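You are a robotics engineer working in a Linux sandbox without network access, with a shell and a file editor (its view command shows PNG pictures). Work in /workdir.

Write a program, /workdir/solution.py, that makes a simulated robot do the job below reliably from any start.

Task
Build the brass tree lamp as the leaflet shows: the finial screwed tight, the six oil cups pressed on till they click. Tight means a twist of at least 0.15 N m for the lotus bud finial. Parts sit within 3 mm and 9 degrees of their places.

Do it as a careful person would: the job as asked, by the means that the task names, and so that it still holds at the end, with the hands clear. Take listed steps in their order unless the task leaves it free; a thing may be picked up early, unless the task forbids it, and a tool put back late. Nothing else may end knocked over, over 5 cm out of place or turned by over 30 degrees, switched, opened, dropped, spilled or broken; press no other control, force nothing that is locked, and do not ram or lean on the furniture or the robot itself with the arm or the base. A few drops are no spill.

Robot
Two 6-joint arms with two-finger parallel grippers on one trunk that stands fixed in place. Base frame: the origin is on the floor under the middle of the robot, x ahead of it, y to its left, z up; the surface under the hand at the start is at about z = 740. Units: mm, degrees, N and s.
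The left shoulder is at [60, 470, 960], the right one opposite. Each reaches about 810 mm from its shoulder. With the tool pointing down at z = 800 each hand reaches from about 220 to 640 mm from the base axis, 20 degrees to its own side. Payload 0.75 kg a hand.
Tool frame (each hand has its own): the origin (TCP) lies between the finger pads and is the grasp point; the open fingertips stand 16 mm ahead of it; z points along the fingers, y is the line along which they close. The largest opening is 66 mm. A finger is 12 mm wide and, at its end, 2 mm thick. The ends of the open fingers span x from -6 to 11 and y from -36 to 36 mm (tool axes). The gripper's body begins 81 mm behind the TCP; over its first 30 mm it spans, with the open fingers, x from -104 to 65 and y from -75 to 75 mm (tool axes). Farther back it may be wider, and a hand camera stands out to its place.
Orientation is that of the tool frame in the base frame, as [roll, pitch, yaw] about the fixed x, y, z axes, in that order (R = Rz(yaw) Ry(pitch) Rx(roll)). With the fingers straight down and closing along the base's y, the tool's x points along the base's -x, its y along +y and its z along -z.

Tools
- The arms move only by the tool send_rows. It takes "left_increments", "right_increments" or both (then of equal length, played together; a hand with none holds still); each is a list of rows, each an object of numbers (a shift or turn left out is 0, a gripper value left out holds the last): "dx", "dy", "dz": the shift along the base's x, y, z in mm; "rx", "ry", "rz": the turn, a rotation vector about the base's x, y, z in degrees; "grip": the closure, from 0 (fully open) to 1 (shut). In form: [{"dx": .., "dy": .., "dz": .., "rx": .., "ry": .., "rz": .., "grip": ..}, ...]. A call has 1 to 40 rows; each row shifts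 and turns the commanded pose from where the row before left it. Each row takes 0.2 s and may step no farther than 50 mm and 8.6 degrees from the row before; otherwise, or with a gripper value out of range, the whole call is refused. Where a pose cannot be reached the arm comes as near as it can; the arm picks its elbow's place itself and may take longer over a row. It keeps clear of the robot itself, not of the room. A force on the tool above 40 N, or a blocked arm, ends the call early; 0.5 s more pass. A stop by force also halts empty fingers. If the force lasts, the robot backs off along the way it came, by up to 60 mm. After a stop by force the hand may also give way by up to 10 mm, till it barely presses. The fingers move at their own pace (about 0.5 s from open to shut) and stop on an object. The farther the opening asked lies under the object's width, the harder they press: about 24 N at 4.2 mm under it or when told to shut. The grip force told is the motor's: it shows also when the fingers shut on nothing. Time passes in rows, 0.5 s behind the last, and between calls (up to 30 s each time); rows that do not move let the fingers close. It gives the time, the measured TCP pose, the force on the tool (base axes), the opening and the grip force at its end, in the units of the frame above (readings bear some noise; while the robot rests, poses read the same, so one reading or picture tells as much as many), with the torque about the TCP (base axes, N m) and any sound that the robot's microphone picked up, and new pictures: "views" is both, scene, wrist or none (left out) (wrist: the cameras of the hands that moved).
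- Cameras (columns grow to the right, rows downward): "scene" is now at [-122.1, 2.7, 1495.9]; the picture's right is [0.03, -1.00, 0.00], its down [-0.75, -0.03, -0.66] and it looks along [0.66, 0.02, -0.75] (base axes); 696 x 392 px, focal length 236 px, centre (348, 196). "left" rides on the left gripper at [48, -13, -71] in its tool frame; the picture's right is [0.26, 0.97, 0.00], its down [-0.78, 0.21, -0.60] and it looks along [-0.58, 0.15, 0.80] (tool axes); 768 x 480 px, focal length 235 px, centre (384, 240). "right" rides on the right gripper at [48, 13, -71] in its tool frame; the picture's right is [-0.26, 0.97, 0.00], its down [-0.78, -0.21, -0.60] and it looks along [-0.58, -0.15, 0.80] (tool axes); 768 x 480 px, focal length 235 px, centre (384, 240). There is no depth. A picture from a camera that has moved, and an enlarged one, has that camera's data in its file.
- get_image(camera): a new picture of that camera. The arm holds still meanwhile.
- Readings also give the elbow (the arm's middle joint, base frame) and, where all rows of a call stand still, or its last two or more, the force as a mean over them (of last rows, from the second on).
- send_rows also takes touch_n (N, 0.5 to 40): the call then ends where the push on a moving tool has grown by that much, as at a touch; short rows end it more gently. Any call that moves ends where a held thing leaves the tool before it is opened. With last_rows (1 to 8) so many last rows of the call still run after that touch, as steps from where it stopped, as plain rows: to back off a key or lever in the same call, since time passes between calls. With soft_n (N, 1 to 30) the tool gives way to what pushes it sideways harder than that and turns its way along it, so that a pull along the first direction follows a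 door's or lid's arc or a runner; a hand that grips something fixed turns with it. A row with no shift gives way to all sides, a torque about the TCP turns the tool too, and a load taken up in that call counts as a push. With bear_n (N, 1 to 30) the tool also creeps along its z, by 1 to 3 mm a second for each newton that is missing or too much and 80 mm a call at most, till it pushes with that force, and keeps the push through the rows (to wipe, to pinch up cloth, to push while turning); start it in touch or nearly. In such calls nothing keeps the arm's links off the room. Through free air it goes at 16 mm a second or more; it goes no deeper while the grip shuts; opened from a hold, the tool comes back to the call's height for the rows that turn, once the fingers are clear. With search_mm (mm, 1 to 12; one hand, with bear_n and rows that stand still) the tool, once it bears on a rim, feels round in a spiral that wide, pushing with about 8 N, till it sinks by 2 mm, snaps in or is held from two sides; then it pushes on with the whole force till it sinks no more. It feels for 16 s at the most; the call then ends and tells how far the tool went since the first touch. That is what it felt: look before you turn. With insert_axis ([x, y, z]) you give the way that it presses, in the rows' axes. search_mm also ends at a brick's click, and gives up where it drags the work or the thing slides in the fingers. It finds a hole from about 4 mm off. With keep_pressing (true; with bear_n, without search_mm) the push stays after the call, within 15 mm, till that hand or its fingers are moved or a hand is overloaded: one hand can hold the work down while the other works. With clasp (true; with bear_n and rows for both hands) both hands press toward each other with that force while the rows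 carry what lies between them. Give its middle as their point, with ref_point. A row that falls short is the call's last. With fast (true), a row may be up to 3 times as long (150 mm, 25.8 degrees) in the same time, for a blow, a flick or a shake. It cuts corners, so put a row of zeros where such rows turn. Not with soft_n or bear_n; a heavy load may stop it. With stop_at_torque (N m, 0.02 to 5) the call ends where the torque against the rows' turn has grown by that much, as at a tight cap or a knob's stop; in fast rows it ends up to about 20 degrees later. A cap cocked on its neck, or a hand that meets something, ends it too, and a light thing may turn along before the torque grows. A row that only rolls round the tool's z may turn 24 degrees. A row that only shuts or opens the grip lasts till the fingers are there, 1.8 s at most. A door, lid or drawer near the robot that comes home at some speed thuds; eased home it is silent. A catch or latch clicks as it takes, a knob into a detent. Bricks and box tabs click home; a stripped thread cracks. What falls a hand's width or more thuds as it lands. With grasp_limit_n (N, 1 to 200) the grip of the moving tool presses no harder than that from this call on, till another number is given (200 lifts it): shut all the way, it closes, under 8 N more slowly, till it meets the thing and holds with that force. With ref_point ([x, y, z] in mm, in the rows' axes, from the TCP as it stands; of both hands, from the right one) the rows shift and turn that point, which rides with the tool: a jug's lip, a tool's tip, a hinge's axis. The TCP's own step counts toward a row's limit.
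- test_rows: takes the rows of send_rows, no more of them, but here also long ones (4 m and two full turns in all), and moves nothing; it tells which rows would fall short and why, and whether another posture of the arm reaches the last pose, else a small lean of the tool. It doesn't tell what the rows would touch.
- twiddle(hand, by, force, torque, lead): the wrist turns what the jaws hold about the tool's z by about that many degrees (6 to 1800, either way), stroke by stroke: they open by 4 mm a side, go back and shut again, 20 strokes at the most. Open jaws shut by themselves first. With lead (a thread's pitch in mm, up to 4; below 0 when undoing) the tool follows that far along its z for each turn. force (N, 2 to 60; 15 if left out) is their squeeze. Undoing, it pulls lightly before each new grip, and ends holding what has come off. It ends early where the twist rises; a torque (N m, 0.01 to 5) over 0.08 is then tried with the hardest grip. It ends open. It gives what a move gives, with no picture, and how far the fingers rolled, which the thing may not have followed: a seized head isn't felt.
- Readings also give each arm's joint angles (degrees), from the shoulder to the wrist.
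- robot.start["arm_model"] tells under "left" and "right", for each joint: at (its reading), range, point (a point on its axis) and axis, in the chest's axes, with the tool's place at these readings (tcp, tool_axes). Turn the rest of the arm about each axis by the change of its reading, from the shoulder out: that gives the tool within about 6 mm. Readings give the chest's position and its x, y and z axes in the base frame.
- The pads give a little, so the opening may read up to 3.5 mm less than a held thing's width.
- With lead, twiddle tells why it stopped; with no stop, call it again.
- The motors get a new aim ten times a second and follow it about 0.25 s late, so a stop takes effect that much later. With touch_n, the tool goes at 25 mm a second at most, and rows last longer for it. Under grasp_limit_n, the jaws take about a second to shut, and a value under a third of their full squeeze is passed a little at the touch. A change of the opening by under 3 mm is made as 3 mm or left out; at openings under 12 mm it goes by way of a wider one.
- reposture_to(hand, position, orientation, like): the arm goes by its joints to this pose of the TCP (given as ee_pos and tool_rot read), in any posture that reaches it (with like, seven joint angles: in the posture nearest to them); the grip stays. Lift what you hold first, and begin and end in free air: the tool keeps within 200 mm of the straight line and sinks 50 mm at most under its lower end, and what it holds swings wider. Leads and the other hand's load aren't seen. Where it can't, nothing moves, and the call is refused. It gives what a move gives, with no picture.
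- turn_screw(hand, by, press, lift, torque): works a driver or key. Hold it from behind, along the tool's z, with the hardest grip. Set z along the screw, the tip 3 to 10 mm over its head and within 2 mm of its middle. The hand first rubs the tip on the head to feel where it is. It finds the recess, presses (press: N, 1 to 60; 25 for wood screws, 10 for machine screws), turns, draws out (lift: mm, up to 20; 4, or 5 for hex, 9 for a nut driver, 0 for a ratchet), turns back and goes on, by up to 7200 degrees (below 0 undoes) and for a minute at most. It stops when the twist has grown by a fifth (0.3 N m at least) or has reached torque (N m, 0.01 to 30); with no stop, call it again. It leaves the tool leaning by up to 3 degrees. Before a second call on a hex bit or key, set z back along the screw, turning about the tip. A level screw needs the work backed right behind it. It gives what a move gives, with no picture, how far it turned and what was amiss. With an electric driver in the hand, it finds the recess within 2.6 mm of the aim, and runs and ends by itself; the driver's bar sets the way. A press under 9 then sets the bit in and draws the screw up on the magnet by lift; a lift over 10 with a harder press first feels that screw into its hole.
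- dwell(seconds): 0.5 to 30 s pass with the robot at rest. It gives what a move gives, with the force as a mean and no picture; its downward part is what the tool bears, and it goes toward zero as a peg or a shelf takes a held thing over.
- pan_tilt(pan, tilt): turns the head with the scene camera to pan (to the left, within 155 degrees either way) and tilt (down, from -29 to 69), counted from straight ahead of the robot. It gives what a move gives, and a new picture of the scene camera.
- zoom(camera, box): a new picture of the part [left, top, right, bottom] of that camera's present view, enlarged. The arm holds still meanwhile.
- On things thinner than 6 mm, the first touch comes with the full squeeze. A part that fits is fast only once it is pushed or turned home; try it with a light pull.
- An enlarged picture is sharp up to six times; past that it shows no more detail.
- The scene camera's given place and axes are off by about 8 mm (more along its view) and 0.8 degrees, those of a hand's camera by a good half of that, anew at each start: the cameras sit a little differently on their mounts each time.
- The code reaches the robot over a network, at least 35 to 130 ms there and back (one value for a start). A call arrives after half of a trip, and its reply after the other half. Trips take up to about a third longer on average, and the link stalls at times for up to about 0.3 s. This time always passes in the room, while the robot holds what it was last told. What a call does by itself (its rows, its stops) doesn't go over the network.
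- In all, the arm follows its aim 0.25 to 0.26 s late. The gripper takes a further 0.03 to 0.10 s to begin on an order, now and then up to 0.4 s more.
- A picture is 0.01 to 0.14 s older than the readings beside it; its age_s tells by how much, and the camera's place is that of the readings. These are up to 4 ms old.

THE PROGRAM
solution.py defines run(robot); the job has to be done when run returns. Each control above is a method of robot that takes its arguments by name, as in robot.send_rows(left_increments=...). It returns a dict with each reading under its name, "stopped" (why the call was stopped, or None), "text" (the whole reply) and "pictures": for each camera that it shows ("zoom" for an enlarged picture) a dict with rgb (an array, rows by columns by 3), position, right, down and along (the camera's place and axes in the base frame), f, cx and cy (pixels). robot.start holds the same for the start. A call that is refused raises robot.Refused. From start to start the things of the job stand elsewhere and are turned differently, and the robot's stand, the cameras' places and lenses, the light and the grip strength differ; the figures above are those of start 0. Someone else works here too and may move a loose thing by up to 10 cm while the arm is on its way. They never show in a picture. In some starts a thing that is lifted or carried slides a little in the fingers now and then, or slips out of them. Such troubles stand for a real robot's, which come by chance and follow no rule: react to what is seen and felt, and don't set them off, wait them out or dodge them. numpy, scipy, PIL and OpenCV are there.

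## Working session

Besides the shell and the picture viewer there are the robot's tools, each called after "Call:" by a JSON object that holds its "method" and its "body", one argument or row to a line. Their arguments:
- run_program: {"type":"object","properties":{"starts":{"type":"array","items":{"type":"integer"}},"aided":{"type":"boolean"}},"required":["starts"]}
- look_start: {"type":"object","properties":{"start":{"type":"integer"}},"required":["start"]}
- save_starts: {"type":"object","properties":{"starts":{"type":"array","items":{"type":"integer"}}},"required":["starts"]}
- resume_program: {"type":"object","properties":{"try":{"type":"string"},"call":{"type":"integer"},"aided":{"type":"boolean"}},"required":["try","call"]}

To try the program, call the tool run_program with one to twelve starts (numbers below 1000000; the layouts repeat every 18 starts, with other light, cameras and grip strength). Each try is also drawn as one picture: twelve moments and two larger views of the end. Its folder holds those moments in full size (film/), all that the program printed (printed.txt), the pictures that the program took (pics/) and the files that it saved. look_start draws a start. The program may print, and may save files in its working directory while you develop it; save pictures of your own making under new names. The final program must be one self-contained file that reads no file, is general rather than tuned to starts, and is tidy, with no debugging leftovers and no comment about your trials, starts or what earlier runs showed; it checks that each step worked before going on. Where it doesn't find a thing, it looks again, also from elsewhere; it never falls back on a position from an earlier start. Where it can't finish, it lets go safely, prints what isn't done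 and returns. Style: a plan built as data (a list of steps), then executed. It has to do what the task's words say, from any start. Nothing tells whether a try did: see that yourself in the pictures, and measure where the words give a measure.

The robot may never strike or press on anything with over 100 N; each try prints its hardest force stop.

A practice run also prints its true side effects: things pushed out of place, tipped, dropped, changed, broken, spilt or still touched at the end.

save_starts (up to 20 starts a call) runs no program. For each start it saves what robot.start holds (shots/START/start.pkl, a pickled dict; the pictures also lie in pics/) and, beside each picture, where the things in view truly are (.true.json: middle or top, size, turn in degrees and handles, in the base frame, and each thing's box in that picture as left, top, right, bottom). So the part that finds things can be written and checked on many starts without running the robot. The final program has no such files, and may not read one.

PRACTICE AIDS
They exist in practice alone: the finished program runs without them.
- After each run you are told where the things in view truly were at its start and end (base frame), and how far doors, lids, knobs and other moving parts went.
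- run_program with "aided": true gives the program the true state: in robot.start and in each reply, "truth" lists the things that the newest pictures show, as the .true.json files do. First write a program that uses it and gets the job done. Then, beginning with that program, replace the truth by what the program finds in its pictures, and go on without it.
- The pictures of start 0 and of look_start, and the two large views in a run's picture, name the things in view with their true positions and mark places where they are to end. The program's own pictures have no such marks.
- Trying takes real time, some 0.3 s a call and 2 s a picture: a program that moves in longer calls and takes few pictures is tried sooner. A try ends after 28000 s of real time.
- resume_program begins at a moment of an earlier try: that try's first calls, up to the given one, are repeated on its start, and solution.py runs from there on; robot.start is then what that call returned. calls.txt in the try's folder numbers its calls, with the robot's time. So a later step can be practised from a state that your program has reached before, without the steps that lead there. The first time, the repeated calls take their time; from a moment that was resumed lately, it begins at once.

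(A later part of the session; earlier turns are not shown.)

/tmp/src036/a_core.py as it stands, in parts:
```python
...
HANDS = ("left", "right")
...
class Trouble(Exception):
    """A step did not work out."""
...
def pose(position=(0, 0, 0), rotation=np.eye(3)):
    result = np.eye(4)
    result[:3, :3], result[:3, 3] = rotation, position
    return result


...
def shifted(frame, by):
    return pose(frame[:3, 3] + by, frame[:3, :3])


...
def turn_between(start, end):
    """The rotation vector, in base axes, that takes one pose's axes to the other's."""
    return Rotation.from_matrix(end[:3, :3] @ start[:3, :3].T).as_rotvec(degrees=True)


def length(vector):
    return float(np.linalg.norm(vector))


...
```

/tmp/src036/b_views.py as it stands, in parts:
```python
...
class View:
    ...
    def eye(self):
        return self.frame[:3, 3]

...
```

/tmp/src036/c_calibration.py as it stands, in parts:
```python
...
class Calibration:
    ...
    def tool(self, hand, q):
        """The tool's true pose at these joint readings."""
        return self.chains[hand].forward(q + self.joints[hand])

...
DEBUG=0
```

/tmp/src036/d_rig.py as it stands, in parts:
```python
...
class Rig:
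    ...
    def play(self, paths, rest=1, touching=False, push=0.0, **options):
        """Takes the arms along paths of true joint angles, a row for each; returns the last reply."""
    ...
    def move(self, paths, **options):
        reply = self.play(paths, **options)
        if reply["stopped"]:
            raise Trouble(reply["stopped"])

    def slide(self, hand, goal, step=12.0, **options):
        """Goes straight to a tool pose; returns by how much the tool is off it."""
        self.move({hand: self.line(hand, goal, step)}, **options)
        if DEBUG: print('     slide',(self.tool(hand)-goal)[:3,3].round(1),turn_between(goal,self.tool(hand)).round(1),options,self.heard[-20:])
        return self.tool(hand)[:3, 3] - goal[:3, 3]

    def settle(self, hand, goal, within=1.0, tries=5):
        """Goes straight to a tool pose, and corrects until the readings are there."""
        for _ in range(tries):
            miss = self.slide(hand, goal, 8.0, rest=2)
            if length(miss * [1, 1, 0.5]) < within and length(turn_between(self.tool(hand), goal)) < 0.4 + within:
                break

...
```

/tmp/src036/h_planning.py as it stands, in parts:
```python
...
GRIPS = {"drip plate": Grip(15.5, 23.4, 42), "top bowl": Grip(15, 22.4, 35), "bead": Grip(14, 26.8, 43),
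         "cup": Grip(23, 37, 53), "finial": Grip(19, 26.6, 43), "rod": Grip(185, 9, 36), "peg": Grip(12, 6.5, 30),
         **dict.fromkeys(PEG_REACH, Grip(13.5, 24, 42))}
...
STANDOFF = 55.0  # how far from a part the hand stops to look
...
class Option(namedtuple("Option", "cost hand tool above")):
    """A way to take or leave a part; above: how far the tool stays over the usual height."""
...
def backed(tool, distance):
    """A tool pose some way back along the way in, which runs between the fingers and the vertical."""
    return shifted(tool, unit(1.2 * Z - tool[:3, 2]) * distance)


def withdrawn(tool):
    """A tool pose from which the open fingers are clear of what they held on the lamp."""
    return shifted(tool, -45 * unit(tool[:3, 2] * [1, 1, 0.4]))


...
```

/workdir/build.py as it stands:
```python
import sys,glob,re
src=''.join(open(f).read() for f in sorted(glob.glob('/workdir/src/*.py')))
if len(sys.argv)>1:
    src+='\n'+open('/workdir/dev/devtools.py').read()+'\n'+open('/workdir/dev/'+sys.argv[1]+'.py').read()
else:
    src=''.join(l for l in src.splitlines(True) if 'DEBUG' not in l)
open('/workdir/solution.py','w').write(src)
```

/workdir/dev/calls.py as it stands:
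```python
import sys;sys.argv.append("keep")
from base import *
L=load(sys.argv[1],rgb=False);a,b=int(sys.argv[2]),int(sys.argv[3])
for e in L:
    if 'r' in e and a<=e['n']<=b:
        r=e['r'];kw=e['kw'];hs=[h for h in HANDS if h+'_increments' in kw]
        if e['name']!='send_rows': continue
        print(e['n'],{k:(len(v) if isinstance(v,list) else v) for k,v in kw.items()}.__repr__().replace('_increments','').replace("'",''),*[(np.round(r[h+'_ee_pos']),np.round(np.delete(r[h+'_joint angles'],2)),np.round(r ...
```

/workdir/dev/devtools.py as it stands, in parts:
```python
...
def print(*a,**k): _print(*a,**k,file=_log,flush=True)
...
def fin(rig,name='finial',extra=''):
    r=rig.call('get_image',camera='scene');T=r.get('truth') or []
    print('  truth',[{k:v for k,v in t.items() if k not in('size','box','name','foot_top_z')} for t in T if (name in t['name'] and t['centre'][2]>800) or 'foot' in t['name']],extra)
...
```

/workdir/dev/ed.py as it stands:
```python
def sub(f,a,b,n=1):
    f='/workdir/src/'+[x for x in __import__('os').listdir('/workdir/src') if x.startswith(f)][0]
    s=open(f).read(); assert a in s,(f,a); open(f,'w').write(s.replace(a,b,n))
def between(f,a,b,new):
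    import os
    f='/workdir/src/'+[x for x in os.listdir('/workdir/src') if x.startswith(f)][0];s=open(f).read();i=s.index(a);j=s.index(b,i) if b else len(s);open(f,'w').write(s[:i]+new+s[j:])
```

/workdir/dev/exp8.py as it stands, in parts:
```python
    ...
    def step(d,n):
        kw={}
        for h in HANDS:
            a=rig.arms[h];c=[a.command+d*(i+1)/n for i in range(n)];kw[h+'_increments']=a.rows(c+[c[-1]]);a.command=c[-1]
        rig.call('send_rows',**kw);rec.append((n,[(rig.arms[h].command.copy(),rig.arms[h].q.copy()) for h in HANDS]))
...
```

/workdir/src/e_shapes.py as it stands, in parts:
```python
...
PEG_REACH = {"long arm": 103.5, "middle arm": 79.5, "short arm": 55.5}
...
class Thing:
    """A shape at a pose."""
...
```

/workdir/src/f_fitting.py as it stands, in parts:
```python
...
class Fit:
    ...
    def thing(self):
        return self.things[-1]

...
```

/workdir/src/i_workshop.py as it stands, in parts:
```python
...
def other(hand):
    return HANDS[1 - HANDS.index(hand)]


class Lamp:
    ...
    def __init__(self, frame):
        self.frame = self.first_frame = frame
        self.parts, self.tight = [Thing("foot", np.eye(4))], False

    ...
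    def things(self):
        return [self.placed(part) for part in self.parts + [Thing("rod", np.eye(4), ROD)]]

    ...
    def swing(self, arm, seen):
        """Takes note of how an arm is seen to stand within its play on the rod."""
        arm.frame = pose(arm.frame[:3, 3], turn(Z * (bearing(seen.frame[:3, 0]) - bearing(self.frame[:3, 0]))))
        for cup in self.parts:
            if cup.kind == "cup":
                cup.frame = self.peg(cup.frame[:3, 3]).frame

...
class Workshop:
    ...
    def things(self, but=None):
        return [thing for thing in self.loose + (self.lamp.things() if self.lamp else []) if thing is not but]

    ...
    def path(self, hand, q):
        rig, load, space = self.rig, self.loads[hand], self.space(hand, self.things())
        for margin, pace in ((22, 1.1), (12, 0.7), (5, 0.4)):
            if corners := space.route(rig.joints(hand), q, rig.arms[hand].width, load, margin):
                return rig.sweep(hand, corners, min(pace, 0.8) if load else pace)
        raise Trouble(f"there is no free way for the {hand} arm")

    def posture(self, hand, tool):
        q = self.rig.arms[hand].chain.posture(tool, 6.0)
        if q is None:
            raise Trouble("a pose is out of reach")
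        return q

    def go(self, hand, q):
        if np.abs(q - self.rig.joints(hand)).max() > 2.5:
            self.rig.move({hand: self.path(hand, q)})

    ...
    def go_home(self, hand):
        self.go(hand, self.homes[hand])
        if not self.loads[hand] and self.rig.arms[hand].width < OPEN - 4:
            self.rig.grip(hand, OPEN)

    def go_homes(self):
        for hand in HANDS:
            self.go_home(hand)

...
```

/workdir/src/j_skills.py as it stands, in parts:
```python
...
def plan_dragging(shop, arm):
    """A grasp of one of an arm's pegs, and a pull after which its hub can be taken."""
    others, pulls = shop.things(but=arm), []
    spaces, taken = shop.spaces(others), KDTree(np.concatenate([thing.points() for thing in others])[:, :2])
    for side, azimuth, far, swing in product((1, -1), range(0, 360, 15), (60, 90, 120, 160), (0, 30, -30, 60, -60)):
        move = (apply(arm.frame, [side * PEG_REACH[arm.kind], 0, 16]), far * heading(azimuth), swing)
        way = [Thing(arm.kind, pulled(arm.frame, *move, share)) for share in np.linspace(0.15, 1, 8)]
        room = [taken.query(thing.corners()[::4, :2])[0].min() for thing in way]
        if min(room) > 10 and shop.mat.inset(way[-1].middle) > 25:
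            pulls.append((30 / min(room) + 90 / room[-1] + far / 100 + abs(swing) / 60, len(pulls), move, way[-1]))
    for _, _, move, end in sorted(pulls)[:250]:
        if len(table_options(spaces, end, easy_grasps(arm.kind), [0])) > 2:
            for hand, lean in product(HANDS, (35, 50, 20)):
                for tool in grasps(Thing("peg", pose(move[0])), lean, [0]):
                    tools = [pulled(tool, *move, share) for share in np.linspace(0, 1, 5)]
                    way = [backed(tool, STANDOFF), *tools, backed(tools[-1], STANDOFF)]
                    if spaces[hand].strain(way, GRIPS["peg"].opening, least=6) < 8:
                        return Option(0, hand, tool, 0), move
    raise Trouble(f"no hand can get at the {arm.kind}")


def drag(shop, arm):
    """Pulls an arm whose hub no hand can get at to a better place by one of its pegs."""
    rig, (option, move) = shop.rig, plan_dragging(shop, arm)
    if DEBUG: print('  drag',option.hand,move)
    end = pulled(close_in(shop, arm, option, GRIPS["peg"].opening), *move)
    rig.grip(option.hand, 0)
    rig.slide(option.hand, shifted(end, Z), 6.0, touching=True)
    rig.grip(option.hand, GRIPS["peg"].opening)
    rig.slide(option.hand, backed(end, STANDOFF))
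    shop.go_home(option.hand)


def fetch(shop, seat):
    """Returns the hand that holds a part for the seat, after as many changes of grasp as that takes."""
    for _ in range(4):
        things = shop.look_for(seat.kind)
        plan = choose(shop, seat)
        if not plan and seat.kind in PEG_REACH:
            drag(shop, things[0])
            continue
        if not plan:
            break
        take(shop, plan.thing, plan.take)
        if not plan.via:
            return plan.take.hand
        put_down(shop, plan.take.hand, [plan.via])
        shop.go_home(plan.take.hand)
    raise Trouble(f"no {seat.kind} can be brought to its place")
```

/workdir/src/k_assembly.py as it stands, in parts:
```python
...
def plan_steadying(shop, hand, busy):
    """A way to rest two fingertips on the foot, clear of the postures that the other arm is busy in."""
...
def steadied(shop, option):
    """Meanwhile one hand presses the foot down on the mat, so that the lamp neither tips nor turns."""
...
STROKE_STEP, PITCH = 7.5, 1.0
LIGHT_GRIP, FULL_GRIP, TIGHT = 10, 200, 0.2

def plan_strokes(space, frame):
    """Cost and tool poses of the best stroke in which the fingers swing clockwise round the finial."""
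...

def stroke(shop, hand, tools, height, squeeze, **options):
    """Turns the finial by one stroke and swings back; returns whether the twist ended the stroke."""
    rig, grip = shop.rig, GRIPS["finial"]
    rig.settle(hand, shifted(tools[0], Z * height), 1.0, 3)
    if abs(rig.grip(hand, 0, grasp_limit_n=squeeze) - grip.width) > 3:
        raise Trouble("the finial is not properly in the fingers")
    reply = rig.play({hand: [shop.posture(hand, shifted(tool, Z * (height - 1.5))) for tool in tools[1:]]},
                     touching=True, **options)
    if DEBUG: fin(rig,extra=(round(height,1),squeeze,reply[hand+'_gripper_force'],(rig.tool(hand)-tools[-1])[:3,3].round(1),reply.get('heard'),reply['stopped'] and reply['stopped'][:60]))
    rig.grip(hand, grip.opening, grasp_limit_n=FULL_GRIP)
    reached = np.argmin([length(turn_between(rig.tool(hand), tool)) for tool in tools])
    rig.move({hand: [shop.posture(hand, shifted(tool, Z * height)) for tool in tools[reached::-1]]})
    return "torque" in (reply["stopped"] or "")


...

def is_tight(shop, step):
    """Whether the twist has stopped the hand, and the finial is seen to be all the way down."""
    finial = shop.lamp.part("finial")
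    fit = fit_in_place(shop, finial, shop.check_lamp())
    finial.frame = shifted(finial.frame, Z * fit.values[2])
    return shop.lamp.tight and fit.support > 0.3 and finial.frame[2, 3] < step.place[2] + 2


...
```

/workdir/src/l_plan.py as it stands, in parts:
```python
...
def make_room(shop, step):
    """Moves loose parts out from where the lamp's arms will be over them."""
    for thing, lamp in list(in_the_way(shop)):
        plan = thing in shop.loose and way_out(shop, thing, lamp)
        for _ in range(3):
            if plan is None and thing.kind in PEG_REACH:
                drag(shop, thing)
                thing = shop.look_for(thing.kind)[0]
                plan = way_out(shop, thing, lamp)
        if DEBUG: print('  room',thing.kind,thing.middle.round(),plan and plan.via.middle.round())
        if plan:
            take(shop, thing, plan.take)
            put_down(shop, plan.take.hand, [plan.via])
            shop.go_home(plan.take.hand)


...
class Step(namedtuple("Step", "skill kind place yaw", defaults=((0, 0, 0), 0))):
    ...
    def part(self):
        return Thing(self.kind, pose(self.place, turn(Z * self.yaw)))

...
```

```bash
cd /workdir && python3 - <<'E'
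import sys; sys.path.insert(0,'dev')
from ed import *
sub('j','''                        return Option(0, hand, tool, 0), move
    raise Trouble(f"no hand can get at the {arm.kind}")''','''                        return Option(0, hand, tool, 0), move
    return None, None''')
sub('j','''to a better place by one of its pegs."""
    rig, (option, move) = shop.rig, plan_dragging(shop, arm)
''','''to a better place by one of its pegs; returns whether it could."""
    rig, (option, move) = shop.rig, plan_dragging(shop, arm)
    if not option:
        return False
''')
sub('j','''    rig.slide(option.hand, backed(end, STANDOFF))
    shop.go_home(option.hand)
''','''    rig.slide(option.hand, backed(end, STANDOFF))
    shop.go_home(option.hand)
    return True
''')
sub('j','''        if not plan and seat.kind in PEG_REACH:
            drag(shop, things[0])
            continue''','''        if not plan and seat.kind in PEG_REACH and drag(shop, things[0]):
            continue''')
sub('l','''            if plan is None and thing.kind in PEG_REACH:
                drag(shop, thing)
''','''            if plan is None and thing.kind in PEG_REACH and drag(shop, thing):
''')
between('k','def stroke(shop, hand, tools, height, squeeze, **options):','def is_tight','''def stroke(shop, hand, tools, height, squeeze):
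    """Swings the fingers round the finial and back; returns the torque (N m) read at the end of the swing.

    squeeze: with how many newtons they hold it on the way; with none, the torque is the joints' own friction."""
    rig, grip = shop.rig, GRIPS["finial"]
    rig.settle(hand, shifted(tools[0], Z * height), 1.0, 3)
    if squeeze and abs(rig.grip(hand, 0, grasp_limit_n=squeeze) - grip.width) > 3:
        raise Trouble("the finial is not properly in the fingers")
    reply = rig.play({hand: [shop.posture(hand, shifted(tool, Z * (height - 1.5))) for tool in tools[1:]]},
                     touching=True, rest=2)
    if DEBUG: fin(rig,extra=(round(height,1),squeeze,reply[hand+'_gripper_force'],reply[hand+'_ft_torque'][2],(rig.tool(hand)-tools[-1])[:3,3].round(1),reply.get('heard'),reply['stopped'] and reply['stopped'][:60]))
    rig.grip(hand, grip.opening, grasp_limit_n=FULL_GRIP)
    reached = np.argmin([length(turn_between(rig.tool(hand), tool)) for tool in tools])
    rig.move({hand: [shop.posture(hand, shifted(tool, Z * height)) for tool in tools[reached::-1]]})
    return reply[hand + "_ft_torque"][2]


def tighten(shop, step):
    """Runs the finial down with a light grip, then turns it with the full grip till the twist is there."""
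    rig, finial = shop.rig, shop.lamp.part("finial")
    spaces, plans = shop.spaces([thing for thing in shop.things() if thing.kind != "finial"]), []
    for hand in HANDS:
        cost, tools = plan_strokes(spaces[hand], shop.lamp.frame @ pose(step.place))
        if cost < np.inf:
            busy = [shop.posture(hand, tool) for tool in (tools[0], tools[len(tools) // 2], tools[-1])]
            steadying = plan_steadying(shop, other(hand), busy)
            plans.append((cost + min(steadying.cost, 30) / 3, hand, tools, steadying))
    if not plans:
        raise Trouble("neither hand can swing round the finial")
    _, hand, tools, steadying = min(plans, key=lambda plan: plan[0])
    height, advance = finial.frame[2, 3] - step.place[2], 0.93 * PITCH * STROKE_STEP * (len(tools) - 1) / 360
    if DEBUG: print('  tighten',[(p[0],p[1],len(p[2]),p[3].cost) for p in plans],height)
    with steadied(shop, steadying):
        rig.grip(hand, GRIPS["finial"].opening)
        shop.go(hand, shop.posture(hand, withdrawn(shifted(tools[0], Z * height))))
        while height > 0:
            stroke(shop, hand, tools, height, LIGHT_GRIP)
            height -= advance
            finial.frame = pose(step.place + Z * max(height, 0))
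        friction, twists = np.mean([stroke(shop, hand, tools, 0, None) for _ in range(2)]), [0, 0]
        while len(twists) < 14 and sorted(twists)[-2] < TIGHT:
            twists.append(stroke(shop, hand, tools, 0, FULL_GRIP) - friction)
        shop.lamp.twist = max(shop.lamp.twist, sorted(twists)[-2])
        if DEBUG: print('  twists',round(friction,2),np.round(twists[2:],2))
        rig.slide(hand, withdrawn(tools[0]))
    shop.go_homes()


''')
sub('k','LIGHT_GRIP, FULL_GRIP, TIGHT = 10, 200, 0.2','LIGHT_GRIP, FULL_GRIP = 10, 200\nTIGHT, TIGHT_ENOUGH = 0.2, 0.15  # N m: the twist that two strokes are to reach, and the least that will do')
sub('k','''"""Whether the twist has stopped the hand, and''','''"""Whether the twist was felt, and''')
sub('k','return shop.lamp.tight and','return shop.lamp.twist >= TIGHT_ENOUGH and')
sub('i','self.parts, self.tight = [Thing("foot", np.eye(4))], False','self.parts, self.twist = [Thing("foot", np.eye(4))], 0.0')
E
cat dev/exp7.py | head -3; python3 dev/calls.py 029_start5 576 720 | cut -c1-150 | head -30; grep -h "truth.*finial" runs/029_start5/log.txt | sed 's/np.float64//g; s/  */ /g; s/array//g' | sed "s/'centre': //g; s/'tilt'.*'yaw'/yaw/" | cut -c1-220 | tail -8
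```

```text
TRUTH=0
if not TRUTH: tell=fin=cupt=lambda *a,**k: print('   note',k.get('extra') or (a[2] if len(a)>2 and not isinstance(a[2],str) else ''))
def run(robot):
576 {right: 2} (array([ 392., -234., 1040.]), array([ 27.,  -9., 111.,  23.,  50., -43.]), array([2., 2., 0.]), 66.0)  
580 {right: 2} (array([ 392., -234., 1039.]), array([ 27.,  -9., 111.,  23.,  50., -43.]), array([3., 1., 1.]), 50.0)  
581 {right: 16} (array([438., -10., 805.]), array([ 60.,  45.,  81., -56.,  37.,  92.]), array([-2., -3.,  2.]), 50.0)  
582 {right: 6} (array([456.,  -8., 785.]), array([ 59.,  50.,  76., -56.,  37.,  91.]), array([-2., -3.,  2.]), 50.0)  
583 {right: 4} (array([466.,  -5., 774.]), array([ 58.,  52.,  74., -56.,  37.,  90.]), array([-2., -4.,  1.]), 50.0)  
584 {right: 3} (array([466.,  -6., 775.]), array([ 58.,  52.,  74., -56.,  37.,  90.]), array([ 0.,  2., -1.]), 50.0)  
585 {right: 5} (array([467.,  -4., 770.]), array([ 58.,  53.,  73., -56.,  37.,  91.]), array([-13., -11.,   9.]), 51.0)  
586 {right: 3} (array([464.,  -6., 768.]), array([ 58.,  53.,  73., -56.,  37.,  91.]), array([-1.,  2.,  9.]), 50.0)  
587 {left: 1} (array([ 454.,  266., 1046.]), array([ 15.,   4.,  95.,  32.,  66., -72.]), array([1., 0., 0.]), 66.0)  
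588 {left: 2} (array([ 454.,  266., 1046.]), array([ 15.,   4.,  95.,  32.,  66., -72.]), array([-0., -0.,  0.]), 43.0)  
589 {left: 18} (array([ 482.,   -2., 1020.]), array([ 61.,  41.,  49., -48.,  68.,  70.]), array([-4.,  5., -2.]), 43.0)  
590 {left: 8} (array([ 524.,   -1., 1002.]), array([ 57.,  49.,  38., -45.,  68.,  64.]), array([-5.,  6., -2.]), 43.0)  
591 {left: 3} (array([ 525.,    0., 1002.]), array([ 57.,  49.,  38., -45.,  68.,  64.]), array([ 0., -1.,  1.]), 43.0)  
592 {left: 3} (array([525.,   1., 998.]), array([ 57.,  49.,  38., -46.,  68.,  64.]), array([ 2., -2.,  1.]), 43.0)  
593 {left: 2, grasp_limit_n: 10} (array([524.,  -0., 997.]), array([ 57.,  50.,  38., -45.,  68.,  64.]), array([ 1., -5.,  2.]), 26.2)  
594 {left: 15} (array([528.,   6., 992.]), array([ 33.,  52.,  33.,  44.,  72., -70.]), array([-3., -0., -0.]), 26.5)  
596 {left: 2, grasp_limit_n: 200} (array([528.,   7., 993.]), array([ 33.,  52.,  32.,  44.,  72., -71.]), array([-6.,  4., -0.]), 43.5)  
597 {left: 16} (array([ 525.,    2., 1000.]), array([ 57.,  49.,  39., -45.,  68.,  64.]), array([-4.,  7.,  0.]), 43.5)  
598 {left: 3} (array([ 525.,    1., 1000.]), array([ 57.,  49.,  38., -46.,  68.,  64.]), array([-3.,  7., -1.]), 43.5)  
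599 {left: 2, grasp_limit_n: 10} (array([ 524.,   -0., 1001.]), array([ 57.,  50.,  37., -45.,  68.,  64.]), array([-2.,  4.,  0.]), 26.2)  
600 {left: 15} (array([528.,   4., 994.]), array([ 33.,  52.,  32.,  44.,  72., -70.]), array([-3.,  0., -0.]), 26.2)  
602 {left: 2, grasp_limit_n: 200} (array([528.,   6., 995.]), array([ 33.,  52.,  32.,  44.,  72., -70.]), array([-6.,  4., -1.]), 43.2)  
603 {left: 15} (array([ 524.,    1., 1002.]), array([ 57.,  49.,  38., -46.,  68.,  64.]), array([-4.,  6., -1.]), 43.2)  
604 {left: 3} (array([ 525.,    0., 1002.]), array([ 57.,  49.,  38., -46.,  68.,  64.]), array([-0., -1., -0.]), 43.2)  
605 {left: 2, grasp_limit_n: 10} (array([ 526.,    0., 1001.]), array([ 57.,  49.,  38., -45.,  68.,  64.]), array([-3.,  3.,  1.]), 26.8)  
606 {left: 15} (array([528.,   4., 994.]), array([ 33.,  52.,  32.,  44.,  72., -70.]), array([-3., -1., -0.]), 26.2)  
608 {left: 2, grasp_limit_n: 200} (array([527.,   5., 994.]), array([ 33.,  53.,  32.,  44.,  73., -70.]), array([-6.,  3., -1.]), 43.2)  
609 {left: 15} (array([ 524.,    1., 1001.]), array([ 57.,  49.,  38., -46.,  68.,  64.]), array([-4.,  6., -2.]), 43.2)  
610 {left: 3} (array([ 525.,    0., 1001.]), array([ 57.,  49.,  38., -46.,  68.,  64.]), array([-3.,  7., -0.]), 43.2)  
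611 {left: 2, grasp_limit_n: 10} (array([ 527.,    0., 1001.]), array([ 57.,  50.,  37., -46.,  68.,  64.]), array([-0., -1.,  6.]), 26.5)  
 truth [('lamp foot', [529.0, 3.0, 864.0], -111.0, 0), ('ud finial', [529.0, 3.0, 996.0], -157.0, 0)]
```

```bash
cd /workdir; cat dev/resume.txt; python3 build.py exp7; wc -l solution.py src/*
```

```text
  2579 solution.py
   160 src/a_core.py
   117 src/b_views.py
   137 src/c_calibration.py
   220 src/d_rig.py
   144 src/e_shapes.py
   254 src/f_fitting.py
   167 src/g_survey.py
   222 src/h_planning.py
   283 src/i_workshop.py
   237 src/j_skills.py
   345 src/k_assembly.py
   216 src/l_plan.py
  5081 total
```

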